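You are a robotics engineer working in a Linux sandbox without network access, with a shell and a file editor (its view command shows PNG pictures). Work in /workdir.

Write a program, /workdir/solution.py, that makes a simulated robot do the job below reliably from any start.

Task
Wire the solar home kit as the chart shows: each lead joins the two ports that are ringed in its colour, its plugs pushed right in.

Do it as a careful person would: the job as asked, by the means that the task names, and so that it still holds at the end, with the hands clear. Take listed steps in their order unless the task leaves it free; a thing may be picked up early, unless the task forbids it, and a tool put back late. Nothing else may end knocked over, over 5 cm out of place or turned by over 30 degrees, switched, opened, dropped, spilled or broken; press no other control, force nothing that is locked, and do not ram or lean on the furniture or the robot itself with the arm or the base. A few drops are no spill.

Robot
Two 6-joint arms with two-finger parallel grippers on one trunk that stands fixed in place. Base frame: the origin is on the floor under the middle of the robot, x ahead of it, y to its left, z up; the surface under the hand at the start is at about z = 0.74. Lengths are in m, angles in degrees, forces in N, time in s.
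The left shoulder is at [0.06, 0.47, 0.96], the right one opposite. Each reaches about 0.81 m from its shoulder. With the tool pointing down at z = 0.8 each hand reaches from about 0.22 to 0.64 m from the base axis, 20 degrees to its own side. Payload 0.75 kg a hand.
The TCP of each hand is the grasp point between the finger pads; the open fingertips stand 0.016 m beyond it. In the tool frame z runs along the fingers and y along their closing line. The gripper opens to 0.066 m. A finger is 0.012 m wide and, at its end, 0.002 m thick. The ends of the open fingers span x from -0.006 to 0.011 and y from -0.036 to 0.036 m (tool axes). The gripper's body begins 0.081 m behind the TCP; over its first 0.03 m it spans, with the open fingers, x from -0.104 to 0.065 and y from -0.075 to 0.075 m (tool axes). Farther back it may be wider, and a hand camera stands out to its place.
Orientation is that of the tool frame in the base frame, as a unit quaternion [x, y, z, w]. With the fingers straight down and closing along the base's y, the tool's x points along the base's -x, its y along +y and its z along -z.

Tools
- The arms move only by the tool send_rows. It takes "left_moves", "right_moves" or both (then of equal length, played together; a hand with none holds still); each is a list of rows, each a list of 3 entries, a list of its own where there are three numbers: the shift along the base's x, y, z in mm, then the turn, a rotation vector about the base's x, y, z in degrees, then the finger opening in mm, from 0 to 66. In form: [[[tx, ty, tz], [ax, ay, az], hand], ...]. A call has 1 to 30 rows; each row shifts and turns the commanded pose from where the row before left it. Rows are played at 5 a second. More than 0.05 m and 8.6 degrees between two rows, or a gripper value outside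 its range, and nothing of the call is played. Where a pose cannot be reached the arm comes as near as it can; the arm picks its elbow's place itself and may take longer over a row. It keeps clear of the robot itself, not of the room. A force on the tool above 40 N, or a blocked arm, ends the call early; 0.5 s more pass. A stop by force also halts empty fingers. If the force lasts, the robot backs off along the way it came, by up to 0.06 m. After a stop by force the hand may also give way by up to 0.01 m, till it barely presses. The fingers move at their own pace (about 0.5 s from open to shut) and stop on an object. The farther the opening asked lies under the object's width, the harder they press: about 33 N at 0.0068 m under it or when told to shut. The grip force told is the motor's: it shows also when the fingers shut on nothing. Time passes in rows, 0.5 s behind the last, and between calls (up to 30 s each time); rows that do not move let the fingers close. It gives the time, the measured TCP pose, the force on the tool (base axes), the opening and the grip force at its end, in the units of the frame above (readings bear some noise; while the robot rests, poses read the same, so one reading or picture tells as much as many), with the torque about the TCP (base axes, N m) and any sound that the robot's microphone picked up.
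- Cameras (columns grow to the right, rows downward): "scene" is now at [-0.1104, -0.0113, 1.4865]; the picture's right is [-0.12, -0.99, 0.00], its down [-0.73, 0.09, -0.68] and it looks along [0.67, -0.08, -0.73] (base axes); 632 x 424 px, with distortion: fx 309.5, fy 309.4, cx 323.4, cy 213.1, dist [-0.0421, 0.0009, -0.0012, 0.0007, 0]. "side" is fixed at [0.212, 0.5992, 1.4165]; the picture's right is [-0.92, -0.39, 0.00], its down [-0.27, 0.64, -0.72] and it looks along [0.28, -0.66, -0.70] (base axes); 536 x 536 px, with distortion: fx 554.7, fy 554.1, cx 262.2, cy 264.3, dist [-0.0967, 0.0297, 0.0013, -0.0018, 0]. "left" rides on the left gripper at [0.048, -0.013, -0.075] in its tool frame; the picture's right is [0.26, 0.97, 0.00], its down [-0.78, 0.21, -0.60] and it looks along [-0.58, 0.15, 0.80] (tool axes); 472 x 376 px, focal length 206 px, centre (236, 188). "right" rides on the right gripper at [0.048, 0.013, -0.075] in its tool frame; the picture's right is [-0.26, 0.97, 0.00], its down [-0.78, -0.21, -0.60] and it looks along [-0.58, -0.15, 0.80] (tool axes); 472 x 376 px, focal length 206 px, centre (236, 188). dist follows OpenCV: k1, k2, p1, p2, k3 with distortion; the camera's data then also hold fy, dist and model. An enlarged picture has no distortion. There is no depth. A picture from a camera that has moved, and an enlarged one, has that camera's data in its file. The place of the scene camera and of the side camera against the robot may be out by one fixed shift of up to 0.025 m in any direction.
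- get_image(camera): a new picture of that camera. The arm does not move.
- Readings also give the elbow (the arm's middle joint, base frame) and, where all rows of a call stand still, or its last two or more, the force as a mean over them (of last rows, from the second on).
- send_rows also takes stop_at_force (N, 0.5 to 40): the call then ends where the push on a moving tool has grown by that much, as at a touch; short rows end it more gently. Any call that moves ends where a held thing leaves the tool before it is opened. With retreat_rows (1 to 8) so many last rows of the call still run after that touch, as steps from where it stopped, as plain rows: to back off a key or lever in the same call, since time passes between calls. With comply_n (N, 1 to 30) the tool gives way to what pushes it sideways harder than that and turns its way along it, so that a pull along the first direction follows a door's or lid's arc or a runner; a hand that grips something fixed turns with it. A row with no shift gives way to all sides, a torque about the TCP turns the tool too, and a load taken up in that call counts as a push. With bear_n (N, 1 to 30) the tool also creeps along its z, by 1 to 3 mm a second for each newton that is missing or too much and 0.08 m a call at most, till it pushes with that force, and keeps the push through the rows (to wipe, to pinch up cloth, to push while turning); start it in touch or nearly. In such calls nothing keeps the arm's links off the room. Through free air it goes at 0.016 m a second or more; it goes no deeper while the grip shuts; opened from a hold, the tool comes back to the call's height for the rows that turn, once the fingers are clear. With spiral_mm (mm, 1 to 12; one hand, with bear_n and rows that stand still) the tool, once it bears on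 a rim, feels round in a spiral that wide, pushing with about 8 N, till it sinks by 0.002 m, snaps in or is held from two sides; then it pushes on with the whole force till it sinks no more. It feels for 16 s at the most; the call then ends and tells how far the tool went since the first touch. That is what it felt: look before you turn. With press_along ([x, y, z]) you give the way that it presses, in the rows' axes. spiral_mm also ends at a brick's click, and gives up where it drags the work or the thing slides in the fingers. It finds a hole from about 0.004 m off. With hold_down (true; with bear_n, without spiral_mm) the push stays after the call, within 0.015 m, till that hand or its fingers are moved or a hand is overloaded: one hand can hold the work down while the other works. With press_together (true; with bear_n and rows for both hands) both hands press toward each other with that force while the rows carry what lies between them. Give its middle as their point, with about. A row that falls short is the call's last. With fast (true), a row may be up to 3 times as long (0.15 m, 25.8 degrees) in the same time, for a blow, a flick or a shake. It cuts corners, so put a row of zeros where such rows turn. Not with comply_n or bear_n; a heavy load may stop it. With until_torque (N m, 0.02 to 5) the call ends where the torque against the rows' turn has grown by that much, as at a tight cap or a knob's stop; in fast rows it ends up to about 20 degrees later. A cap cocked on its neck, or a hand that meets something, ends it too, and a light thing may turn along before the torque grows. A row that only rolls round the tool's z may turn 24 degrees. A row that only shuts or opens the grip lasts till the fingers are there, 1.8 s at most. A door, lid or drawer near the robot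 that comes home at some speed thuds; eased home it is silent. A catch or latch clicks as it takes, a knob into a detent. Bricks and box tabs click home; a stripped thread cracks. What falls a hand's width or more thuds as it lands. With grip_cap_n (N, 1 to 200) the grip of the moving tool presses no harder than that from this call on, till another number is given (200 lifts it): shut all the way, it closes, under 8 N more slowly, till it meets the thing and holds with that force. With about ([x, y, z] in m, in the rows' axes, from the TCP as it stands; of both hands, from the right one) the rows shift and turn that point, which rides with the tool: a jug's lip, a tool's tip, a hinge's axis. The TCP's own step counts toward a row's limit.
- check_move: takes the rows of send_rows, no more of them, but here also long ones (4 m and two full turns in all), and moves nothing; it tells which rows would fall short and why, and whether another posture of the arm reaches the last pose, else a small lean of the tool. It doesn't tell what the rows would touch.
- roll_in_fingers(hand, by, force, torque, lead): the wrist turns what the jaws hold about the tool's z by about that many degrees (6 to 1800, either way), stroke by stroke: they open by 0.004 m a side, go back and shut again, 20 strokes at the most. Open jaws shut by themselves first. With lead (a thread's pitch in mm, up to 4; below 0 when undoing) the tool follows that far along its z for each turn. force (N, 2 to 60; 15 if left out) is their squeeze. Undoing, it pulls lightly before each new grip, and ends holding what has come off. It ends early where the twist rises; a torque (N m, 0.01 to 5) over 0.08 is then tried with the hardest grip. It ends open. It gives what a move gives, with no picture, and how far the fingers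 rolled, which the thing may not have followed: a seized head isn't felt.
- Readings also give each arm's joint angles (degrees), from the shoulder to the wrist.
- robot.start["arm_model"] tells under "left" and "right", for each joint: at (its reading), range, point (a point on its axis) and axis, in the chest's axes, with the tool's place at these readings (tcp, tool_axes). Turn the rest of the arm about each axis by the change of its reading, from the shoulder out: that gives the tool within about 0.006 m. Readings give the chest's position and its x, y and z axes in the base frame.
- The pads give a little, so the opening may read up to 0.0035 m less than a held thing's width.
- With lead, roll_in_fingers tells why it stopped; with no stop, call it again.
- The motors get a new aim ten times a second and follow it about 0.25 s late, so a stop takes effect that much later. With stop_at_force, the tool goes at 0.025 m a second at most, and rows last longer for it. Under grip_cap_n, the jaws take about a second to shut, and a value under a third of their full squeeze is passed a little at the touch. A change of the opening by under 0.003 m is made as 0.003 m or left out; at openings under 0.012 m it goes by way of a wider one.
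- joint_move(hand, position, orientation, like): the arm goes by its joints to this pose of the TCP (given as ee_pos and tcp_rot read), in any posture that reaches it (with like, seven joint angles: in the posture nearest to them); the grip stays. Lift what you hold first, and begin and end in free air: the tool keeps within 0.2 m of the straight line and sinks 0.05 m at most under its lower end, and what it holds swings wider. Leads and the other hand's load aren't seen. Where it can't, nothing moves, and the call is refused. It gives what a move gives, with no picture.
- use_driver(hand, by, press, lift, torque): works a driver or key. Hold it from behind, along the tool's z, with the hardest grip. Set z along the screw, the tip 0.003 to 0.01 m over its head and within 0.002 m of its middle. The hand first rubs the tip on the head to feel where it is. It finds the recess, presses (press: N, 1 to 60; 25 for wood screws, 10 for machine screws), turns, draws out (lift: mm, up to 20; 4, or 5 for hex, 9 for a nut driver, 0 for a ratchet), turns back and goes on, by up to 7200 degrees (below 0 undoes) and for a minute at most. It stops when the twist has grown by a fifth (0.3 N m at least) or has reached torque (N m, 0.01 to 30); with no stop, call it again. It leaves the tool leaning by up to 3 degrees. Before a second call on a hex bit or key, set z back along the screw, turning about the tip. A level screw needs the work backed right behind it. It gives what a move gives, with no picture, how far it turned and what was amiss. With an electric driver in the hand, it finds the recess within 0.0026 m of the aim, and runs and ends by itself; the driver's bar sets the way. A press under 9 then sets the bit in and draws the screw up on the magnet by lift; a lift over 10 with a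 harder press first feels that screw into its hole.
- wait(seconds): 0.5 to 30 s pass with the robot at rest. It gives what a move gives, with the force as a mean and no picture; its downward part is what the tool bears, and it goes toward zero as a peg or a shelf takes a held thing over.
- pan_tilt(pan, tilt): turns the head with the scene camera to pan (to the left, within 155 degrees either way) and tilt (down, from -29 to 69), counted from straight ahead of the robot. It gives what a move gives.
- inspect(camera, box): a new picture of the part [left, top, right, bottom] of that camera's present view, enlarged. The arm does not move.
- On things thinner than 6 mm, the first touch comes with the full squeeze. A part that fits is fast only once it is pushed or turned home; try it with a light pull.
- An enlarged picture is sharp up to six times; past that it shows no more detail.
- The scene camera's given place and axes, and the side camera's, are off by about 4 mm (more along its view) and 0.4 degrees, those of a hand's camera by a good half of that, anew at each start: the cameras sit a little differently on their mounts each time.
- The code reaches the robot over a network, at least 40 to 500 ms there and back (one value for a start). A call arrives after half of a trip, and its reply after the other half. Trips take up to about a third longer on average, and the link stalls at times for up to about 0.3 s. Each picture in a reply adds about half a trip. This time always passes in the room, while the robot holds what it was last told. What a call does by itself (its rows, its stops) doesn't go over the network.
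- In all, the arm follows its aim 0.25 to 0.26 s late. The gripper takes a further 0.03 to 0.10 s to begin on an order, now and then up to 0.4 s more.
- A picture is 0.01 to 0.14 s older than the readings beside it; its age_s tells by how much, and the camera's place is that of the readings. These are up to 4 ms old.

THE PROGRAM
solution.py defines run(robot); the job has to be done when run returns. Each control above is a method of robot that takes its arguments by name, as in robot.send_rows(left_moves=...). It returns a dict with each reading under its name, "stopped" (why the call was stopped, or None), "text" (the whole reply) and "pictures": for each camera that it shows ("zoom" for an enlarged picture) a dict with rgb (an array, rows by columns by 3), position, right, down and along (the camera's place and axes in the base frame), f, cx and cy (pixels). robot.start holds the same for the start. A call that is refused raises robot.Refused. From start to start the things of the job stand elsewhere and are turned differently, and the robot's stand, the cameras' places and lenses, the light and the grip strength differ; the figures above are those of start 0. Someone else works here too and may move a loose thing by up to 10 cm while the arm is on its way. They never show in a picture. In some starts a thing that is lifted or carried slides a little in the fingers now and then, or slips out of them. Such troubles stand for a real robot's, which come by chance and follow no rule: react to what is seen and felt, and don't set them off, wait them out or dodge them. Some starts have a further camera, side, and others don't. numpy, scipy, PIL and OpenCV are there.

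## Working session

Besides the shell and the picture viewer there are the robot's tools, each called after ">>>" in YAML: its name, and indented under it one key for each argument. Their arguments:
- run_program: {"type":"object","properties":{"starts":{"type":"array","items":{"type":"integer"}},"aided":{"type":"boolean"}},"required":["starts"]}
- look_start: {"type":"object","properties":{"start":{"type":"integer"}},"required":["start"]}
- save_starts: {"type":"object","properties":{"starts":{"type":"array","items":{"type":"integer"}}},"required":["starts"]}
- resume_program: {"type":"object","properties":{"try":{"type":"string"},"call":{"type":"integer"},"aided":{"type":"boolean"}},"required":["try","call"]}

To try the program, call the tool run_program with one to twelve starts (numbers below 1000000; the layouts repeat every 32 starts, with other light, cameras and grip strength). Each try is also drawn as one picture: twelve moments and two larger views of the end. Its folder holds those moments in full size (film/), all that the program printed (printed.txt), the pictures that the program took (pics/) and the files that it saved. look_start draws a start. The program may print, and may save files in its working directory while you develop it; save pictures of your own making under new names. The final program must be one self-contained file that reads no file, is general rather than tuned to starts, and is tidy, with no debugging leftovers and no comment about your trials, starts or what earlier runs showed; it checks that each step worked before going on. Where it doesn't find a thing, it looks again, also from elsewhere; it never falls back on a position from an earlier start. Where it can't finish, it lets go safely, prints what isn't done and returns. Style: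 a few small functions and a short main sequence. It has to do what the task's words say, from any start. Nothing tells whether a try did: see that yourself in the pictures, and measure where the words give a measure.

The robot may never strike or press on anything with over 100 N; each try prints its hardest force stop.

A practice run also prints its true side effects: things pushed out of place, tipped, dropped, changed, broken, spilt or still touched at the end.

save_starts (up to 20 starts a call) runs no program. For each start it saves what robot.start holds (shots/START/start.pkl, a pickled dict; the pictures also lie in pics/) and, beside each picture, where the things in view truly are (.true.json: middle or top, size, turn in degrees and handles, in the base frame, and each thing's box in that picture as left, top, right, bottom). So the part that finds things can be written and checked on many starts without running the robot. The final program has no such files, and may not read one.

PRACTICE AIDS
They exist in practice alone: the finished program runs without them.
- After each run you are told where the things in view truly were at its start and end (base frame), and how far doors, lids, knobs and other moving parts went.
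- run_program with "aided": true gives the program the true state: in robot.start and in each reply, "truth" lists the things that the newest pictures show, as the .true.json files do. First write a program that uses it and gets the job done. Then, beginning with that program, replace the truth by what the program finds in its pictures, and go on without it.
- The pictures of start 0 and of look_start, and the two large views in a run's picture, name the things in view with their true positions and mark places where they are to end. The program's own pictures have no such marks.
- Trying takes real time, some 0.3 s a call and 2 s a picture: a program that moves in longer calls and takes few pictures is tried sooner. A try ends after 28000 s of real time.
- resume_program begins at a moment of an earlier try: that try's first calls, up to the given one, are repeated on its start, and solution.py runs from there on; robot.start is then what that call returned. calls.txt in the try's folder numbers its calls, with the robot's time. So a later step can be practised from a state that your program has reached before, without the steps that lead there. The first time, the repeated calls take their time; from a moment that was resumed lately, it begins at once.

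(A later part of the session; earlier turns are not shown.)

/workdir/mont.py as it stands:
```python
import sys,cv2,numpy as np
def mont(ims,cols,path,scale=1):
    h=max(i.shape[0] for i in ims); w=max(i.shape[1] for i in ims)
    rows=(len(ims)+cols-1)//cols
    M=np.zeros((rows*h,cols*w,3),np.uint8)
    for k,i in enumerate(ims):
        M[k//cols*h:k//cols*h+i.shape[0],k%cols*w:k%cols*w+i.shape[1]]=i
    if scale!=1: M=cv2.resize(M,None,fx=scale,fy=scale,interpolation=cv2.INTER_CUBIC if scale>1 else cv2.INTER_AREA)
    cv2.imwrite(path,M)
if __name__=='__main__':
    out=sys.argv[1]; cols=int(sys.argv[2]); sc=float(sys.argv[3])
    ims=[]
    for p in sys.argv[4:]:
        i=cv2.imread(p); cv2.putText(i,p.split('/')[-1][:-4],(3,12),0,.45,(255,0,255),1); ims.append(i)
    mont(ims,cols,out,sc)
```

>>> run_program:
  starts: [99,109,116,117,123,110,115,119,120,107,111,113]

```text
start 99: the program ran to its end; ended at 943 s after 715 calls; force stops 0; side effects: none; picture: runs/036_start99/film.png
truly, at the start (base frame, m): yellow test lead middle [0.432, -0.045, 0.743]; yellow plug middle [0.416, 0.125, 0.746], turned 5.0 degrees; yellow plug middle [0.447, -0.215, 0.746], turned -175.0 degrees; red test lead middle [0.376, -0.01, 0.743]; red plug middle [0.364, 0.16, 0.746], turned 4.0 degrees; red plug middle [0.402, -0.178, 0.746], turned -164.0 degrees; blue test lead middle [0.47, -0.143, 0.743]; blue plug middle [0.465, 0.028, 0.746], turned 2.0 degrees; blue plug middle [0.474, -0.314, 0.746], turned -178.0 degrees; green test lead middle [0.387, -0.147, 0.743]; green plug middle [0.414, 0.022, 0.746], turned -9.0 degrees; green plug middle [0.36, -0.316, 0.746], turned 172.0 degrees; white test lead middle [0.508, -0.055, 0.743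]; white plug middle [0.498, 0.115, 0.746], turned 3.0 degrees; white plug middle [0.517, -0.225, 0.746], turned -177.0 degrees; wiring chart middle [0.735, -0.181, 0.904], turned -88.0 degrees
truly, at the end (base frame, m): yellow test lead middle [0.434, 0.063, 0.756]; yellow plug middle [0.48, 0.184, 0.772], turned -55.0 degrees; yellow plug middle [0.537, -0.015, 0.771], turned -94.0 degrees; red test lead middle [0.444, 0.007, 0.757]; red plug middle [0.531, 0.071, 0.772], turned -83.0 degrees; red plug middle [0.538, -0.049, 0.772], turned -90.0 degrees; blue test lead middle [0.447, -0.14, 0.757]; blue plug middle [0.537, -0.083, 0.772], turned -90.0 degrees; blue plug middle [0.533, -0.216, 0.772], turned -95.0 degrees; green test lead middle [0.446, -0.18, 0.759]; green plug middle [0.538, -0.115, 0.772], turned -90.0 degrees; green plug middle [0.516, -0.29, 0.772], turned -112.0 degrees; white test lead middle [0.434, -0.229, 0.756]; white plug middle [0.537, -0.149, 0.772], turned -90.0 degrees; white plug middle [0.475, -0.357, 0.772], turned -127.0 degrees; lantern cell middle [0.351, -0.681, 0.756], turned -90.0 degrees
truly, parts that move: white flat box right front ear turns from 90 (shut) to 0 (open) degrees: -0 at the start, -0 to -0 on the way, -0 at the end

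start 109: the program ran to its end; ended at 752 s after 616 calls; force stops 0; side effects: none; picture: runs/036_start109/film.png
truly, at the start (base frame, m): yellow test lead middle [0.473, 0.167, 0.743]; yellow plug middle [0.462, 0.337, 0.746], turned 0.0 degrees; yellow plug middle [0.453, 0.003, 0.746], turned 157.0 degrees; red test lead middle [0.392, 0.16, 0.743]; red plug middle [0.39, 0.329, 0.746], turned -8.0 degrees; red plug middle [0.393, -0.008, 0.746], turned 170.0 degrees; blue test lead middle [0.467, 0.066, 0.743]; blue plug middle [0.429, 0.231, 0.746], turned 19.0 degrees; blue plug middle [0.474, -0.104, 0.746], turned -178.0 degrees; green test lead middle [0.373, 0.068, 0.744]; green plug middle [0.403, 0.236, 0.746], turned -7.0 degrees; green plug middle [0.352, -0.1, 0.746], turned 178.0 degrees; white test lead middle [0.498, 0.133, 0.743]; white plug middle [0.497, 0.303, 0.746], turned 0.0 degrees; white plug middle [0.497, -0.038, 0.746], turned -180.0 degrees
truly, at the end (base frame, m): yellow test lead middle [0.435, 0.263, 0.754]; yellow plug middle [0.48, 0.384, 0.772], turned -56.0 degrees; yellow plug middle [0.538, 0.183, 0.772], turned -90.0 degrees; red test lead middle [0.444, 0.207, 0.756]; red plug middle [0.531, 0.271, 0.772], turned -83.0 degrees; red plug middle [0.537, 0.151, 0.772], turned -90.0 degrees; blue test lead middle [0.465, 0.087, 0.757]; blue plug middle [0.537, 0.119, 0.772], turned -94.0 degrees; blue plug middle [0.532, -0.015, 0.772], turned -100.0 degrees; green test lead middle [0.443, 0.011, 0.76]; green plug middle [0.537, 0.085, 0.772], turned -91.0 degrees; green plug middle [0.516, -0.091, 0.772], turned -110.0 degrees; white test lead middle [0.441, -0.021, 0.756]; white plug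 middle [0.537, 0.052, 0.772], turned -90.0 degrees; white plug middle [0.476, -0.156, 0.772], turned -128.0 degrees; dimmer board middle [0.365, -0.557, 0.777], turned -90.0 degrees
truly, parts that move: white flat box right front ear turns from 90 (shut) to 0 (open) degrees: -0 at the start, -0 to -0 on the way, -0 at the end
something holds the right hand back

start 116: the program ran to its end; ended at 694 s after 590 calls; force stops 0; side effects: none; picture: runs/036_start116/film.png
truly, at the start (base frame, m): yellow test lead middle [0.444, -0.036, 0.743]; yellow plug middle [0.446, 0.135, 0.746], turned -1.0 degrees; yellow plug middle [0.441, -0.207, 0.746], turned 179.0 degrees; red test lead middle [0.342, -0.098, 0.743]; red plug middle [0.339, 0.073, 0.746], turned 1.0 degrees; red plug middle [0.343, -0.269, 0.746], turned -179.0 degrees; blue test lead middle [0.481, -0.136, 0.743]; blue plug middle [0.48, 0.035, 0.746], turned 0.0 degrees; blue plug middle [0.481, -0.306, 0.746], turned -180.0 degrees; green test lead middle [0.399, -0.079, 0.743]; green plug middle [0.403, 0.092, 0.746], turned -2.0 degrees; green plug middle [0.394, -0.249, 0.746], turned 178.0 degrees; white test lead middle [0.503, -0.047, 0.743]; white plug middle [0.508, 0.123, 0.746], turned -2.0 degrees; white plug middle [0.497, -0.218, 0.746], turned 178.0 degrees
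truly, at the end (base frame, m): yellow test lead middle [0.433, 0.066, 0.756]; yellow plug middle [0.48, 0.185, 0.772], turned -57.0 degrees; yellow plug middle [0.538, -0.016, 0.772], turned -90.0 degrees; red test lead middle [0.445, 0.005, 0.757]; red plug middle [0.531, 0.071, 0.772], turned -82.0 degrees; red plug middle [0.537, -0.05, 0.772], turned -89.0 degrees; blue test lead middle [0.447, -0.142, 0.757]; blue plug middle [0.538, -0.083, 0.772], turned -90.0 degrees; blue plug middle [0.533, -0.216, 0.772], turned -96.0 degrees; green test lead middle [0.443, -0.19, 0.759]; green plug middle [0.538, -0.115, 0.772], turned -90.0 degrees; green plug middle [0.516, -0.291, 0.772], turned -110.0 degrees; white test lead middle [0.434, -0.227, 0.756]; white plug middle [0.537, -0.149, 0.772], turned -91.0 degrees; white plug middle [0.475, -0.357, 0.772], turned -128.0 degrees; lantern cell middle [0.351, -0.681, 0.756], turned -90.0 degrees
truly, parts that move: white flat box right front ear turns from 90 (shut) to 0 (open) degrees: -0 at the start, -0 to -0 on the way, -0 at the end

start 117: the program ran to its end; ended at 790 s after 626 calls; force stops 0; side effects: none; picture: runs/036_start117/film.png
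truly, at the start (base frame, m): yellow test lead middle [0.429, -0.054, 0.743]; yellow plug middle [0.429, 0.117, 0.746], turned 0.0 degrees; yellow plug middle [0.428, -0.225, 0.746], turned 180.0 degrees; red test lead middle [0.376, -0.111, 0.743]; red plug middle [0.373, 0.06, 0.746], turned 1.0 degrees; red plug middle [0.377, -0.282, 0.746], turned -179.0 degrees; blue test lead middle [0.477, -0.128, 0.743]; blue plug middle [0.469, 0.043, 0.746], turned 2.0 degrees; blue plug middle [0.484, -0.298, 0.746], turned -178.0 degrees; green test lead middle [0.406, -0.149, 0.743]; green plug middle [0.405, 0.021, 0.746], turned 0.0 degrees; green plug middle [0.406, -0.32, 0.746], turned -180.0 degrees; white test lead middle [0.49, -0.038, 0.743]; white plug middle [0.479, 0.132, 0.746], turned 3.0 degrees; white plug middle [0.5, -0.208, 0.746], turned -177.0 degrees; wiring chart middle [0.739, -0.098, 0.904], turned -89.0 degrees
truly, at the end (base frame, m): yellow test lead middle [0.433, 0.068, 0.755]; yellow plug middle [0.479, 0.185, 0.772], turned -57.0 degrees; yellow plug middle [0.538, -0.016, 0.772], turned -90.0 degrees; red test lead middle [0.445, 0.005, 0.756]; red plug middle [0.531, 0.071, 0.771], turned -83.0 degrees; red plug middle [0.538, -0.049, 0.772], turned -90.0 degrees; blue test lead middle [0.447, -0.14, 0.756]; blue plug middle [0.537, -0.082, 0.772], turned -89.0 degrees; blue plug middle [0.532, -0.216, 0.772], turned -95.0 degrees; green test lead middle [0.443, -0.19, 0.759]; green plug middle [0.538, -0.115, 0.772], turned -90.0 degrees; green plug middle [0.516, -0.29, 0.772], turned -110.0 degrees; white test lead middle [0.435, -0.228, 0.756]; white plug middle [0.538, -0.149, 0.772], turned -90.0 degrees; white plug middle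 [0.476, -0.356, 0.772], turned -128.0 degrees; lantern cell middle [0.352, -0.68, 0.756], turned -90.0 degrees
truly, parts that move: white flat box right front ear turns from 90 (shut) to 0 (open) degrees: -0 at the start, -0 to -0 on the way, -0 at the end

start 123: the program ran to its end; ended at 786 s after 696 calls; force stops 1, the hardest at 40 N; side effects: none; picture: runs/036_start123/film.png
truly, at the start (base frame, m): yellow test lead middle [0.445, -0.041, 0.743]; yellow plug middle [0.462, 0.129, 0.746], turned -6.0 degrees; yellow plug middle [0.427, -0.211, 0.746], turned 174.0 degrees; red test lead middle [0.37, 0.022, 0.743]; red plug middle [0.389, 0.192, 0.746], turned -6.0 degrees; red plug middle [0.351, -0.147, 0.746], turned 174.0 degrees; blue test lead middle [0.469, -0.107, 0.743]; blue plug middle [0.469, 0.063, 0.746], turned -1.0 degrees; blue plug middle [0.466, -0.278, 0.746], turned 179.0 degrees; green test lead middle [0.377, -0.161, 0.743]; green plug middle [0.405, 0.008, 0.746], turned -10.0 degrees; green plug middle [0.348, -0.329, 0.746], turned 170.0 degrees; white test lead middle [0.512, -0.047, 0.743]; white plug middle [0.518, 0.123, 0.746], turned -3.0 degrees; white plug middle [0.504, -0.218, 0.746], turned 178.0 degrees; wiring chart middle [0.743, -0.049, 0.904], turned -92.0 degrees
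truly, at the end (base frame, m): yellow test lead middle [0.434, 0.061, 0.756]; yellow plug middle [0.48, 0.184, 0.772], turned -55.0 degrees; yellow plug middle [0.538, -0.016, 0.772], turned -90.0 degrees; red test lead middle [0.445, 0.005, 0.759]; red plug middle [0.531, 0.071, 0.773], turned -82.0 degrees; red plug middle [0.538, -0.05, 0.773], turned -89.0 degrees; blue test lead middle [0.447, -0.141, 0.757]; blue plug middle [0.537, -0.082, 0.772], turned -90.0 degrees; blue plug middle [0.533, -0.216, 0.772], turned -96.0 degrees; green test lead middle [0.443, -0.19, 0.758]; green plug middle [0.538, -0.115, 0.772], turned -90.0 degrees; green plug middle [0.515, -0.291, 0.772], turned -109.0 degrees; white test lead middle [0.448, -0.221, 0.758]; white plug middle [0.537, -0.148, 0.772], turned -90.0 degrees; white plug middle [0.476, -0.357, 0.772], turned -128.0 degrees; lantern cell middle [0.352, -0.68, 0.756], turned -90.0 degrees
truly, parts that move: white flat box right front ear turns from 90 (shut) to 0 (open) degrees: -0 at the start, -0 to -0 on the way, -0 at the end
stopped in row 4 (right hand): the held thing left the tool; the commanded pose is now the measured one
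the blue plug does not go in

start 110: the program ran to its end; ended at 1243 s after 759 calls; force stops 0; side effects: none; picture: runs/036_start110/film.png
truly, at the start (base frame, m): yellow test lead middle [0.325, -0.038, 0.743]; yellow plug middle [0.308, 0.132, 0.746], turned 5.0 degrees; yellow plug middle [0.341, -0.208, 0.746], turned -175.0 degrees; red test lead middle [0.253, -0.026, 0.744]; red plug middle [0.24, 0.144, 0.746], turned 4.0 degrees; red plug middle [0.267, -0.197, 0.746], turned -170.0 degrees; blue test lead middle [0.369, -0.122, 0.743]; blue plug middle [0.367, 0.049, 0.746], turned 0.0 degrees; blue plug middle [0.369, -0.292, 0.746], turned -180.0 degrees; green test lead middle [0.284, -0.202, 0.743]; green plug middle [0.236, -0.039, 0.746], turned 6.0 degrees; green plug middle [0.337, -0.365, 0.746], turned -164.0 degrees; white test lead middle [0.383, -0.049, 0.743]; white plug middle [0.381, 0.122, 0.746], turned 0.0 degrees; white plug middle [0.383, -0.219, 0.746], turned -180.0 degrees; wiring chart middle [0.62, -0.202, 0.904], turned -90.0 degrees
truly, at the end (base frame, m): yellow test lead middle [0.333, 0.065, 0.756]; yellow plug middle [0.38, 0.184, 0.772], turned -55.0 degrees; yellow plug middle [0.438, -0.016, 0.772], turned -92.0 degrees; red test lead middle [0.346, 0.005, 0.757]; red plug middle [0.431, 0.071, 0.772], turned 7.0 degrees; red plug middle [0.438, -0.05, 0.771], turned 96.0 degrees; blue test lead middle [0.349, -0.138, 0.755]; blue plug middle [0.438, -0.082, 0.772], turned -90.0 degrees; blue plug middle [0.433, -0.216, 0.772], turned -96.0 degrees; green test lead middle [0.352, -0.176, 0.757]; green plug middle [0.438, -0.115, 0.772], turned -90.0 degrees; green plug middle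 [0.416, -0.29, 0.772], turned -113.0 degrees; white test lead middle [0.334, -0.229, 0.756]; white plug middle [0.437, -0.149, 0.772], turned -90.0 degrees; white plug middle [0.375, -0.357, 0.772], turned -128.0 degrees; lantern cell middle [0.251, -0.681, 0.756], turned -90.0 degrees
truly, parts that move: white flat box right front ear turns from 90 (shut) to 0 (open) degrees: -0 at the start, -0 to -0 on the way, -0 at the end
something keeps the fingers off the green plug

start 115: the program ran to its end; ended at 870 s after 623 calls; force stops 0; side effects: none; picture: runs/036_start115/film.png
truly, at the start (base frame, m): yellow test lead middle [0.321, -0.008, 0.743]; yellow plug middle [0.308, 0.162, 0.746], turned 7.0 degrees; yellow plug middle [0.334, -0.179, 0.746], turned -168.0 degrees; red test lead middle [0.258, 0.015, 0.743]; red plug middle [0.274, 0.185, 0.746], turned -6.0 degrees; red plug middle [0.241, -0.155, 0.746], turned 174.0 degrees; blue test lead middle [0.357, -0.144, 0.744]; blue plug middle [0.361, 0.025, 0.746], turned 2.0 degrees; blue plug middle [0.343, -0.314, 0.746], turned 177.0 degrees; green test lead middle [0.349, -0.146, 0.743]; green plug middle [0.297, 0.016, 0.746], turned 20.0 degrees; green plug middle [0.382, -0.314, 0.746], turned -172.0 degrees; white test lead middle [0.389, -0.049, 0.743]; white plug middle [0.386, 0.121, 0.746], turned 1.0 degrees; white plug middle [0.392, -0.22, 0.746], turned -179.0 degrees; wiring chart middle [0.633, -0.09, 0.904], turned -87.0 degrees
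truly, at the end (base frame, m): yellow test lead middle [0.335, 0.06, 0.756]; yellow plug middle [0.38, 0.184, 0.772], turned -55.0 degrees; yellow plug middle [0.438, -0.017, 0.772], turned -90.0 degrees; red test lead middle [0.345, 0.005, 0.757]; red plug middle [0.431, 0.071, 0.772], turned -82.0 degrees; red plug middle [0.438, -0.05, 0.772], turned -90.0 degrees; blue test lead middle [0.348, -0.137, 0.756]; blue plug middle [0.437, -0.083, 0.772], turned -90.0 degrees; blue plug middle [0.433, -0.216, 0.772], turned -96.0 degrees; green test lead middle [0.344, -0.188, 0.758]; green plug middle [0.438, -0.115, 0.771], turned -90.0 degrees; green plug middle [0.415, -0.29, 0.773], turned -110.0 degrees; white test lead middle [0.337, -0.228, 0.756]; white plug middle [0.437, -0.149, 0.772], turned -91.0 degrees; white plug middle [0.375, -0.357, 0.771], turned -128.0 degrees; lantern cell middle [0.251, -0.681, 0.756], turned -90.0 degrees
truly, parts that move: white flat box right front ear turns from 90 (shut) to 0 (open) degrees: -0 at the start, -0 to -0 on the way, -0 at the end

start 119: the program ran to its end; ended at 706 s after 638 calls; force stops 1, the hardest at 40 N; side effects: none; picture: runs/036_start119/film.png
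truly, at the start (base frame, m): yellow test lead middle [0.324, -0.013, 0.743]; yellow plug middle [0.324, 0.158, 0.746], turned 0.0 degrees; yellow plug middle [0.323, -0.184, 0.746], turned 180.0 degrees; red test lead middle [0.255, -0.05, 0.743]; red plug middle [0.237, 0.12, 0.746], turned 6.0 degrees; red plug middle [0.272, -0.22, 0.746], turned -174.0 degrees; blue test lead middle [0.366, -0.128, 0.743]; blue plug middle [0.369, 0.042, 0.746], turned -1.0 degrees; blue plug middle [0.362, -0.299, 0.746], turned 179.0 degrees; green test lead middle [0.295, -0.179, 0.743]; green plug middle [0.291, -0.009, 0.746], turned 1.0 degrees; green plug middle [0.297, -0.35, 0.746], turned -179.0 degrees; white test lead middle [0.404, -0.075, 0.743]; white plug middle [0.403, 0.096, 0.746], turned 0.0 degrees; white plug middle [0.403, -0.245, 0.746], turned 180.0 degrees; wiring chart middle [0.645, -0.09, 0.904], turned -91.0 degrees
truly, at the end (base frame, m): yellow test lead middle [0.334, 0.061, 0.757]; yellow plug middle [0.38, 0.184, 0.772], turned -55.0 degrees; yellow plug middle [0.438, -0.016, 0.772], turned -92.0 degrees; red test lead middle [0.344, 0.005, 0.757]; red plug middle [0.431, 0.071, 0.771], turned -82.0 degrees; red plug middle [0.438, -0.05, 0.772], turned -90.0 degrees; blue test lead middle [0.347, -0.14, 0.757]; blue plug middle [0.438, -0.082, 0.772], turned -90.0 degrees; blue plug middle [0.433, -0.216, 0.772], turned -96.0 degrees; green test lead middle [0.343, -0.189, 0.759]; green plug middle [0.438, -0.116, 0.772], turned -90.0 degrees; green plug middle [0.415, -0.291, 0.773], turned -110.0 degrees; white test lead middle [0.335, -0.227, 0.755]; white plug middle [0.437, -0.149, 0.771], turned -91.0 degrees; white plug middle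 [0.375, -0.357, 0.772], turned -128.0 degrees; lantern cell middle [0.251, -0.681, 0.756], turned -90.0 degrees
truly, parts that move: white flat box right front ear turns from 90 (shut) to 0 (open) degrees: -0 at the start, -0 to -0 on the way, -0 at the end
stopped in row 5 (right hand): the force on the tool passed its limit at 40 N (the readings are from after the stop); the commanded pose is now the measured one

start 120: the program ran to its end; ended at 863 s after 772 calls; force stops 2, the hardest at 41 N; side effects: none; picture: runs/036_start120/film.png
truly, at the start (base frame, m): yellow test lead middle [0.334, -0.041, 0.743]; yellow plug middle [0.315, 0.129, 0.746], turned 3.0 degrees; yellow plug middle [0.369, -0.208, 0.746], turned -165.0 degrees; red test lead middle [0.41, 0.025, 0.744]; red plug middle [0.353, 0.183, 0.746], turned 12.0 degrees; red plug middle [0.423, -0.134, 0.746], turned 157.0 degrees; blue test lead middle [0.379, -0.139, 0.743]; blue plug middle [0.365, 0.031, 0.746], turned 6.0 degrees; blue plug middle [0.385, -0.309, 0.746], turned -179.0 degrees; green test lead middle [0.323, -0.122, 0.743]; green plug middle [0.301, 0.047, 0.746], turned 7.0 degrees; green plug middle [0.344, -0.291, 0.746], turned -175.0 degrees; white test lead middle [0.402, -0.044, 0.743]; white plug middle [0.406, 0.121, 0.746], turned 10.0 degrees; white plug middle [0.401, -0.211, 0.746], turned -166.0 degrees; wiring chart middle [0.633, -0.047, 0.904], turned -90.0 degrees
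truly, at the end (base frame, m): yellow test lead middle [0.334, 0.061, 0.757]; yellow plug middle [0.38, 0.184, 0.772], turned -55.0 degrees; yellow plug middle [0.438, -0.017, 0.772], turned -90.0 degrees; red test lead middle [0.344, 0.315, 0.749]; red plug middle [0.363, 0.223, 0.746], turned 35.0 degrees; red plug middle [0.347, 0.229, 0.746], turned -19.0 degrees; blue test lead middle [0.348, -0.138, 0.756]; blue plug middle [0.438, -0.082, 0.772], turned -90.0 degrees; blue plug middle [0.433, -0.216, 0.772], turned -96.0 degrees; green test lead middle [0.344, -0.188, 0.758]; green plug middle [0.438, -0.115, 0.772], turned -90.0 degrees; green plug middle [0.416, -0.291, 0.772], turned -110.0 degrees; white test lead middle [0.343, -0.215, 0.755]; white plug middle [0.437, -0.147, 0.772], turned -94.0 degrees; white plug middle [0.376, -0.355, 0.772], turned -133.0 degrees; lantern cell middle [0.251, -0.681, 0.756], turned -90.0 degrees
truly, parts that move: white flat box right front ear turns from 90 (shut) to 0 (open) degrees: -0 at the start, -0 to -0 on the way, -0 at the end
something keeps the fingers off the green plug
the fingers have not closed on the green plug alone
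stopped in row 2 (right hand): the force on the tool passed its limit at 40 N (the readings are from after the stop); the commanded pose is now the measured one
stopped in row 3 (right hand): the force on the tool passed its limit at 41 N (the readings are from after the stop); the commanded pose is now the measured one
Not done: the left red port has no plug right in.
Not done: the right red port has no plug right in.

start 107: the program ran to its end; ended at 709 s after 641 calls; force stops 1, the hardest at 40 N; side effects: none; picture: runs/036_start107/film.png
truly, at the start (base frame, m): yellow test lead middle [0.362, 0.213, 0.743]; yellow plug middle [0.343, 0.383, 0.746], turned 7.0 degrees; yellow plug middle [0.376, 0.043, 0.746], turned -174.0 degrees; red test lead middle [0.298, 0.195, 0.743]; red plug middle [0.287, 0.366, 0.746], turned 3.0 degrees; red plug middle [0.308, 0.025, 0.746], turned -177.0 degrees; blue test lead middle [0.408, 0.059, 0.743]; blue plug middle [0.414, 0.23, 0.746], turned -2.0 degrees; blue plug middle [0.4, -0.112, 0.746], turned 178.0 degrees; green test lead middle [0.348, 0.119, 0.743]; green plug middle [0.347, 0.29, 0.746], turned -2.0 degrees; green plug middle [0.348, -0.052, 0.746], turned -180.0 degrees; white test lead middle [0.434, 0.168, 0.743]; white plug middle [0.425, 0.338, 0.746], turned 3.0 degrees; white plug middle [0.442, -0.002, 0.746], turned -177.0 degrees; wiring chart middle [0.692, 0.161, 0.904], turned -89.0 degrees
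truly, at the end (base frame, m): yellow test lead middle [0.384, 0.262, 0.756]; yellow plug middle [0.43, 0.384, 0.772], turned -55.0 degrees; yellow plug middle [0.488, 0.184, 0.772], turned -91.0 degrees; red test lead middle [0.394, 0.206, 0.757]; red plug middle [0.48, 0.271, 0.772], turned -83.0 degrees; red plug middle [0.488, 0.151, 0.772], turned -90.0 degrees; blue test lead middle [0.397, 0.056, 0.757]; blue plug middle [0.488, 0.118, 0.772], turned -90.0 degrees; blue plug middle [0.483, -0.016, 0.772], turned -96.0 degrees; green test lead middle [0.393, 0.01, 0.759]; green plug middle [0.488, 0.085, 0.772], turned -90.0 degrees; green plug middle [0.466, -0.091, 0.772], turned -110.0 degrees; white test lead middle [0.384, -0.029, 0.756]; white plug middle [0.487, 0.052, 0.772], turned -90.0 degrees; white plug middle [0.425, -0.157, 0.772], turned -128.0 degrees; dimmer board middle [0.315, -0.557, 0.777], turned -90.0 degrees
something keeps the fingers off the green plug

start 111: the program ran to its end; ended at 936 s after 705 calls; force stops 1, the hardest at 40 N; side effects: none; picture: runs/036_start111/film.png
truly, at the start (base frame, m): yellow test lead middle [0.394, 0.139, 0.743]; yellow plug middle [0.399, 0.309, 0.746], turned -6.0 degrees; yellow plug middle [0.415, -0.03, 0.746], turned -167.0 degrees; red test lead middle [0.298, 0.078, 0.743]; red plug middle [0.302, 0.249, 0.746], turned -2.0 degrees; red plug middle [0.292, -0.093, 0.746], turned 178.0 degrees; blue test lead middle [0.423, 0.048, 0.743]; blue plug middle [0.419, 0.218, 0.746], turned 1.0 degrees; blue plug middle [0.427, -0.123, 0.746], turned -179.0 degrees; green test lead middle [0.365, 0.025, 0.743]; green plug middle [0.347, 0.195, 0.746],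 turned 6.0 degrees; green plug middle [0.383, -0.144, 0.746], turned -174.0 degrees; white test lead middle [0.458, 0.102, 0.743]; white plug middle [0.454, 0.273, 0.746], turned 1.0 degrees; white plug middle [0.461, -0.068, 0.746], turned -179.0 degrees; wiring chart middle [0.676, 0.04, 0.904], turned -86.0 degrees
truly, at the end (base frame, m): yellow test lead middle [0.392, 0.207, 0.756]; yellow plug middle [0.43, 0.334, 0.771], turned -55.0 degrees; yellow plug middle [0.488, 0.134, 0.772], turned -90.0 degrees; red test lead middle [0.394, 0.157, 0.755]; red plug middle [0.48, 0.221, 0.771], turned -83.0 degrees; red plug middle [0.487, 0.101, 0.771], turned -90.0 degrees; blue test lead middle [0.397, 0.007, 0.756]; blue plug middle [0.488, 0.068, 0.771], turned -90.0 degrees; blue plug middle [0.483, -0.066, 0.772], turned -96.0 degrees; green test lead middle [0.393, -0.04, 0.76]; green plug middle [0.488, 0.035, 0.771], turned -90.0 degrees; green plug middle [0.465, -0.141, 0.772], turned -110.0 degrees; white test lead middle [0.385, -0.077, 0.756]; white plug middle [0.487, 0.001, 0.772], turned -90.0 degrees; white plug middle [0.425, -0.207, 0.772], turned -128.0 degrees; lantern cell middle [0.301, -0.531, 0.756], turned -90.0 degrees
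the white plug is not seen in the fingers

start 113: the program ran to its end; ended at 1139 s after 751 calls; force stops 2, the hardest at 77 N; side effects: none; picture: runs/036_start113/film.png
truly, at the start (base frame, m): yellow test lead middle [0.393, 0.067, 0.743]; yellow plug middle [0.402, 0.238, 0.746], turned -3.0 degrees; yellow plug middle [0.382, -0.103, 0.746], turned 177.0 degrees; red test lead middle [0.312, 0.082, 0.743]; red plug middle [0.296, 0.252, 0.746], turned 5.0 degrees; red plug middle [0.328, -0.088, 0.746], turned -175.0 degrees; blue test lead middle [0.415, -0.044, 0.743]; blue plug middle [0.429, 0.126, 0.746], turned -5.0 degrees; blue plug middle [0.4, -0.214, 0.746], turned 175.0 degrees; green test lead middle [0.375, -0.108, 0.743]; green plug middle [0.364, 0.063, 0.746], turned 3.0 degrees; green plug middle [0.383, -0.278, 0.746], turned -177.0 degrees; white test lead middle [0.454, 0.032, 0.743]; white plug middle [0.448, 0.202, 0.746], turned 2.0 degrees; white plug middle [0.459, -0.139, 0.746], turned -178.0 degrees; wiring chart middle [0.678, 0.012, 0.904], turned -85.0 degrees
truly, at the end (base frame, m): yellow test lead middle [0.387, 0.155, 0.762]; yellow plug middle [0.43, 0.284, 0.773], turned 40.0 degrees; yellow plug middle [0.488, 0.084, 0.772], turned -90.0 degrees; red test lead middle [0.394, 0.105, 0.759]; red plug middle [0.481, 0.171, 0.772], turned -82.0 degrees; red plug middle [0.488, 0.051, 0.772], turned -90.0 degrees; blue test lead middle [0.397, -0.041, 0.757]; blue plug middle [0.488, 0.018, 0.772], turned -90.0 degrees; blue plug middle [0.483, -0.116, 0.772], turned -96.0 degrees; green test lead middle [0.393, -0.09, 0.76]; green plug middle [0.488, -0.015, 0.772], turned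 -90.0 degrees; green plug middle [0.466, -0.19, 0.772], turned -110.0 degrees; white test lead middle [0.384, -0.129, 0.756]; white plug middle [0.487, -0.049, 0.772], turned -90.0 degrees; white plug middle [0.426, -0.257, 0.772], turned -128.0 degrees; lantern cell middle [0.302, -0.58, 0.756], turned -90.0 degrees
something holds the right hand back
stopped in row 6 (right hand): the force on the tool passed its limit at 40 N (the readings are from after the stop); the commanded pose is now the measured one
the fingers have not closed on the white plug alone
something holds the left hand back
```

```bash
cd /workdir && python3 summ.py runs/036_start120 runs/036_start113 | cut -c1-330
```

```text
== runs/036_start120
errors [  0.7   0.    0.3  -2.7  -3.    0.7 -17.8   2.3  -0.6] 1.346629696771906
errors [  0.8   0.8  -0.4  -3.8  -1.9  -1.7 -17.9   7.9  -1.1] 1.4227224360070512
white right 20 0 port -282 0 c4.2 | plug [1.0, 1.0, 1.0] dn 2 op 0.0149 | piv 1.0 held 0.81 port 0.49 gaps 11 0.3,-0.5 | push ['12:0.7', '18:8.4!']
white right 20 0 port -66 0 c7.4 | plug [0.87, 0.85, 0.85] dn 2 op 0.0149 | piv -4.2 held 0.68 port 0.55 gaps 5 -0.5,0. | push ['21:9.9!']
blue left 0 0 pull c2.4 | plug [1.0, 1.0, 0.97] dn 1 op 0.0118 | piv 0.3 held 0.82 port 0 gaps 0  | push []
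blue right 20 8 port -134 0 c2.1 | plug [1.0, 1.0, 1.0] dn 2 op 0.012 | piv -0.1 held 0.82 port 0.46 gaps 5 -0.5,0.3 | push ['15:10.5!']
blue right 30 0 port 0 0 c16.5 | plug [0.93, 0.92, 0.9] dn 2 op 0.012 | piv 1.2 held 0.83 port 0.34 gaps 5 0.4,-0.1 | push ['18:9.8!']
green left 10 0 pull c10.1 | plug [1.0, 1.0, 0.99] dn 1 op  | piv 0 held 0 port 0 gaps 0  | push [] TROUBLE carry something keeps the fingers off the green plug
green left 20 0 pull c11.0 | plug [1.0, 1.0, 1.0] dn 2 op 0.0 | piv 0 held 0 port 0 gaps 0  | push [] TROUBLE carry the fingers have not closed on the green plug alone
green left 0 0 pull c6.4 | plug [0.99, 0.99, 1.0] dn 2 op 0.0118 | piv 0.6 held 0.88 port 0 gaps 0  | push []
green right 10 0 port -212 0 c13.4 | plug [0.95, 1.0, 0.99] dn 2 op 0.012 | piv 1.0 held 0.83 port 0.28 gaps 9 -0.3,-0.1 | push ['30:10.1'] STOP stopped in row 2 (right hand): the force on the tool passed its limit at 40 N (the re TROUBLE carry stopped in row 2 (right hand): the force on the tool passed its limit at 40  STOP sto
green right 20 0 port -33 0 c1.4 | plug [1.0, 1.0, 0.98] dn 1 op 0.0118 | piv 0.1 held 0.83 port 0.39 gaps 6 -0.2,-0.2 | push ['15:9.6!']
green right 20 0 port -212 0 c16.3 | plug [0.87, 0.85, 0.85] dn 1 op 0.012 | piv -0.4 held 0.68 port 0.41 gaps 6 0.5,0.5 | push ['18:11.2!']
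red left 20 0 pull c0.4 | plug [1.0, 1.0, 1.0] dn 2 op 0.0108 | piv 1.7 held 0.84 port 0 gaps 0  | push []
red left 30 0 port 33 -8 c6.8 | plug [1.0, 1.0, 0.98] dn 2 op 0.0108 | piv 1.1 held 0.83 port 0.28 gaps 6 -0.3,0.6 | push ['21:8.5!']
red left 20 0 port 154 0 c1.2 | plug [0.95, 1.0, 1.0] dn 1 op 0.0108 | piv 0.3 held 0.8 port 0.36 gaps 6 -0.5,0.5 | push ['18:8.8!']
yellow left 10 0 pull c6.6 | plug [0.88, 0.88, 0.87] dn 1 op 0.0125 | piv 4.1 held 0.83 port 0 gaps 0  | push []
yellow left 30 0 port 66 0 c1.6 | plug [1.0, 1.0, 1.0] dn 2 op 0.0118 | piv 0.1 held 0.7 port 0.38 gaps 7 0.2,0.3 | push ['21:8.9!']
yellow left 30 0 port 274 0 c1.6 | plug [0.84, 0.98, 1.0] dn 1 op 0.012 | piv -0.3 held 0.79 port 0.39 gaps 5 0.5,-0.2 | push ['18:9.1!']
== runs/036_start113
errors [ 0.4 -0.   0.1 -0.4  0.7 -5.  15.7 12.5 -0.4] 1.6417172666357214
errors [-0.2  0.3 -0.1  0.6  0.5 -1.1 13.3  8.9 -0.4] 1.3309048984499143
white right 20 16 port -282 0 c3.1 | plug [0.99, 0.99, 0.99] dn 2 op 0.0163 | piv 0.3 held 0.8 port 0.35 gaps 9 0.2,1.6 | push ['21:5.1'] STOP stopped in row 2 (right hand): the arm was blocked; the commanded pose is now the mea NB lag [ 4.5 -1.4  1.3  1.7  0.8  2. ] [29.4, 3.6, -9.8] TROUBLE carry something holds the right hand
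white right 30 0 port -66 0 c3.4 | plug [1.0, 1.0, 1.0] dn 1 op 0.015 | piv -2.2 held 0.8 port 0.46 gaps 5 -0.4,-0.7 | push ['21:9.4!']
white right 20 0 port -282 0 c7.9 | plug [0.99, 0.97, 0.96] dn 2 op 0.0 | piv 0 held 0 port 0 gaps 0  | push [] TROUBLE carry the fingers have not closed on the white plug alone
white right 20 0 port -282 0 c3.9 | plug [0.94, 0.95, 0.97] dn 2 op 0.015 | piv 0.5 held 0.82 port 0.47 gaps 5 -0.2,0.4 | push ['15:9.5!']
blue left 20 0 pull c0.4 | plug [1.0, 1.0, 1.0] dn 2 op 0.0119 | piv -0.7 held 0.95 port 0 gaps 0  | push []
blue left 30 -8 spot -134 0 c11.8 | plug [1.0, 1.0, 1.0] dn 2 op 0.0119 | piv -1.0 held 0.88 port 0 gaps 0  | push []
blue right 20 0 port -134 0 c2.9 | plug [1.0, 1.0, 1.0] dn 1 op 0.0119 | piv 9.8 held 0.82 port 0.35 gaps 7 -0.,-0.5 | push ['9:10.!']
blue left 30 0 port 0 0 c1.2 | plug [1.0, 1.0, 1.0] dn 1 op 0.0119 | piv -0.4 held 0.76 port 0.36 gaps 5 -0.4,-0. | push ['18:10.4!']
green left 10 0 pull c6.3 | plug [0.98, 0.99, 0.97] dn 2 op 0.0119 | piv 2.1 held 0.92 port 0 gaps 0  | push [] STOP stopped in row 2 (left hand): the force on the tool passed its limit at 77 N (the rea
green left 20 0 spot -212 0 c12.9 | plug [] dn 0 op  | piv 0 held 0 port 0 gaps 0  | push [] NB lag [ 0.9 -0.9  3.   0.4 -5.1 -0.8] [-3.6, 4.0, 0.4] TROUBLE carry something holds the left hand back
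green left 10 0 spot -212 0 c16.0 | plug [1.0, 1.0, 1.0] dn 2 op 0.0119 | piv 1.5 held 0.86 port 0 gaps 0  | push []
green right 10 0 port -212 0 c3.5 | plug [1.0, 1.0, 1.0] dn 1 op 0.0119 | piv -0.6 held 0.73 port 0.53 gaps 5 0.3,0.3 | push ['18:10.5!']
green right 40 0 port -33 0 c2.5 | plug [0.99, 0.98, 0.98] dn 2 op 0.0119 | piv 0.1 held 0.81 port 0.35 gaps 5 -0.4,-0.4 | push ['18:9.!']
yellow left 20 0 pull c0.4 | plug [1.0, 1.0, 1.0] dn 1 op 0.0119 | piv 0.6 held 0.82 port 0 gaps 0  | push []
yellow left 20 0 port 65 0 c1.1 | plug [1.0, 1.0, 1.0] dn 2 op 0.0119 | piv -0.4 held 0.78 port 0.39 gaps 7 0.5,0.6 | push ['15:10.6!']
yellow left 20 0 port 275 0 c1.1 | plug [0.99, 1.0, 1.0] dn 1 op 0.0109 | piv -1.4 held 0.79 port 0.38 gaps 7 -0.6,-0.1 | push ['18:9.!']
red left 20 0 port 32 0 c4.8 | plug [1.0, 1.0, 1.0] dn 2 op 0.0119 | piv -0.9 held 0.81 port 0.41 gaps 5 0.2,-0. | push ['18:11.3!']
red left 20 0 port 155 0 c1.1 | plug [1.0, 1.0, 1.0] dn 1 op 0.0119 | piv -0.1 held 0.81 port 0.4 gaps 5 -0.,0.8 | push ['15:10.4!']
```

View /workdir/runs/036_start120/film.png

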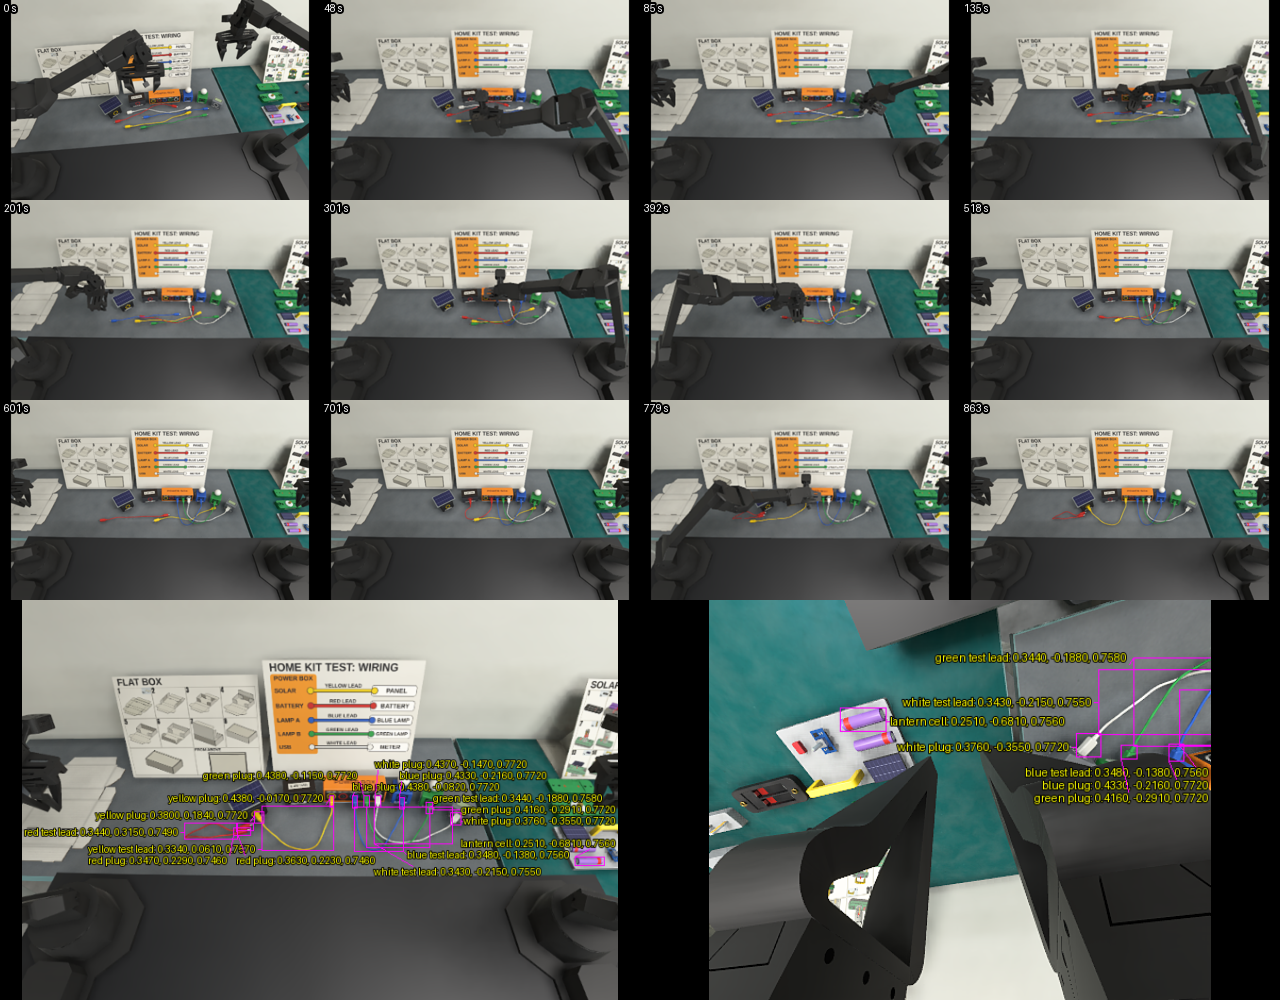

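```bash
cd /workdir && cat sc.py; ls runs/036_start120/n/*scene.jpg | wc -l; python3 sc.py runs/036_start120 "range(11,18)" 0.6 2; grep -n "^JOB\|^in \|^loose\|^pinned\|spot" runs/036_start120/dev.txt | tail -40
```

```text
import sys,glob,cv2
from mont import mont
run=sys.argv[1]; fs=sorted(glob.glob('runs/%s/n/*scene.jpg'%run)); idx=eval(sys.argv[2]) if len(sys.argv)>2 else range(len(fs))
sc=float(sys.argv[3]) if len(sys.argv)>3 else .5; cols=int(sys.argv[4]) if len(sys.argv)>4 else 3
import pickle,numpy as np
from core import *
d=pickle.load(open(fs[0][:-3]+'pkl','rb')); d['rgb']=cv2.imdecode(d['rgb'],1); v=View(d,d['pose'])
b=min(find_rings(v,'blue'),key=lambda p:-p[1,3]); x,y=v.project(b[:3,3]).astype(int); ims=[]
for i in idx:
    im=cv2.imread(fs[i])[max(0,y-70):y+390,max(0,x-560):x+560].copy(); cv2.putText(im,'%d %s'%(i,fs[i].split('/')[-1][:3]),(5,30),0,1,(255,0,255),2); ims.append(im)
mont(ims,cols,'v/a.png',sc)
18
516:in b1:0.6 b-1:0.6 g-1:-2.6 w1:0.4 w-1:0.4
517:loose y:390,-280,-73,c7.4 y:314,34,113,c3.0 r:333,120,81,c0.0 r:406,-177,-14,c0.0 g:290,12,92,c0.2
519:JOB green right 20 0 port -33 0 c1.4
577:pinned red yellow
578:in b1:0.5 b-1:0.7 g1:0.5 g-1:-2.5 w1:0.4 w-1:0.4
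579:loose y:390,-280,-73,c6.6 y:314,34,113,c2.9 r:333,120,81,c0.0 r:406,-177,-14,c0.0
581:JOB green right 20 0 port -212 0 c16.3
641:pinned red yellow
642:in b1:0.5 b-1:0.6 g1:0.5 g-1:0.7 w1:0.3 w-1:0.4
643:loose y:390,-281,-73,c6.1 y:314,34,113,c3.0 r:333,120,81,c0.0 r:406,-177,-14,c0.0
645:  spot [-135.  405.] 101
646:JOB red left 20 0 pull c0.4
669:pinned yellow
670:in b1:0.5 b-1:0.6 g1:0.6 g-1:0.7 w1:-0.1 w-1:-0.2
671:loose y:313,37,108,c0.0 y:390,-282,-70,c6.6 r:344,-11,-80,c3.7 r:312,328,98,c0.0
673:JOB red left 30 0 port 33 -8 c6.8
737:pinned yellow
738:in r-1:0.6 b1:0.5 b-1:0.6 g1:0.5 g-1:0.7 w1:-0.1 w-1:-0.2
739:loose y:317,37,101,c0.0 y:391,-283,-69,c6.7 r:310,239,93,c0.0
741:JOB red left 20 0 port 154 0 c1.2
801:pinned yellow
802:in r1:0.5 r-1:0.7 b1:0.5 b-1:0.6 g1:0.5 g-1:0.7 w1:-0.1 w-1:-0.2
803:loose y:317,37,101,c4.0 y:391,-282,-69,c6.8
805:  spot [-135.  465.] 97
806:JOB yellow left 10 0 pull c6.6
827:pinned
828:in b1:0.5 b-1:0.7 g1:0.5 g-1:0.7 w1:-0.1 w-1:-0.2
829:loose y:345,48,-84,c0.0 y:307,387,98,c3.9 r:356,227,-66,c0.0
831:JOB yellow left 30 0 port 66 0 c1.6
899:pinned
900:in y-1:0.5 b1:0.5 b-1:0.6 g1:0.6 g-1:0.8 w1:-0.1 w-1:-0.2
901:loose y:305,271,97,c0.0 r:356,227,-66,c0.0
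903:JOB yellow left 30 0 port 274 0 c1.6
959:pinned
960:in y1:0.4 y-1:0.5 b1:0.5 b-1:0.6 g1:0.5 g-1:0.8 w1:-0.1 w-1:-0.2
961:loose r:356,227,-66,c0.0
964:loose r:356,227,-66,c0.0
966:loose r:356,227,-66,c0.0
969:loose r:356,227,-66,c0.0
971:loose r:356,227,-66,c0.0Traceback (most recent call last):
  File "/workdir/sc.py", line 7, in <module>
    d=pickle.load(open(fs[0][:-3]+'pkl','rb')); d['rgb']=cv2.imdecode(d['rgb'],1); v=View(d,d['pose'])
                       ~~^^^
IndexError: list index out of range
```

View /workdir/v/a.png

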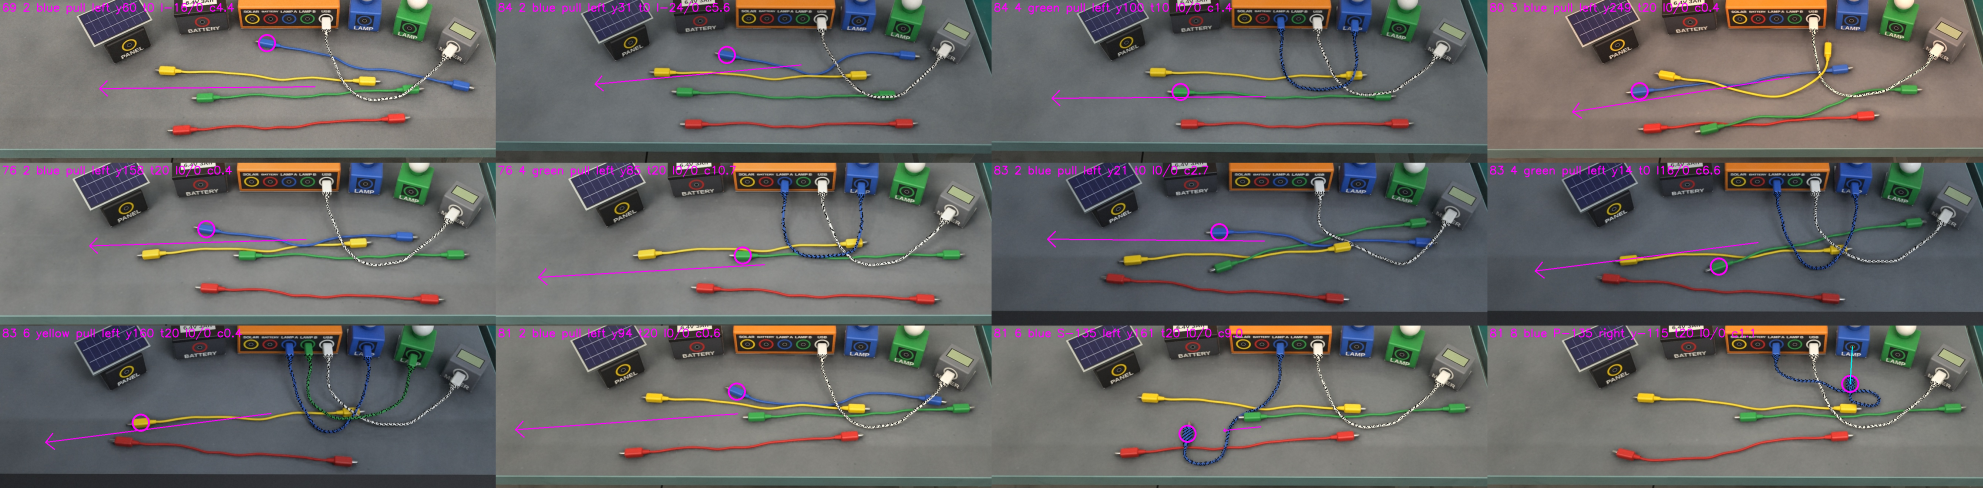

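```bash
cd /workdir && python3 sc.py 036_start120 "[0,2,5,8,11,12,13,14,15,17]" 0.8 2
```

```text
(no output)
```

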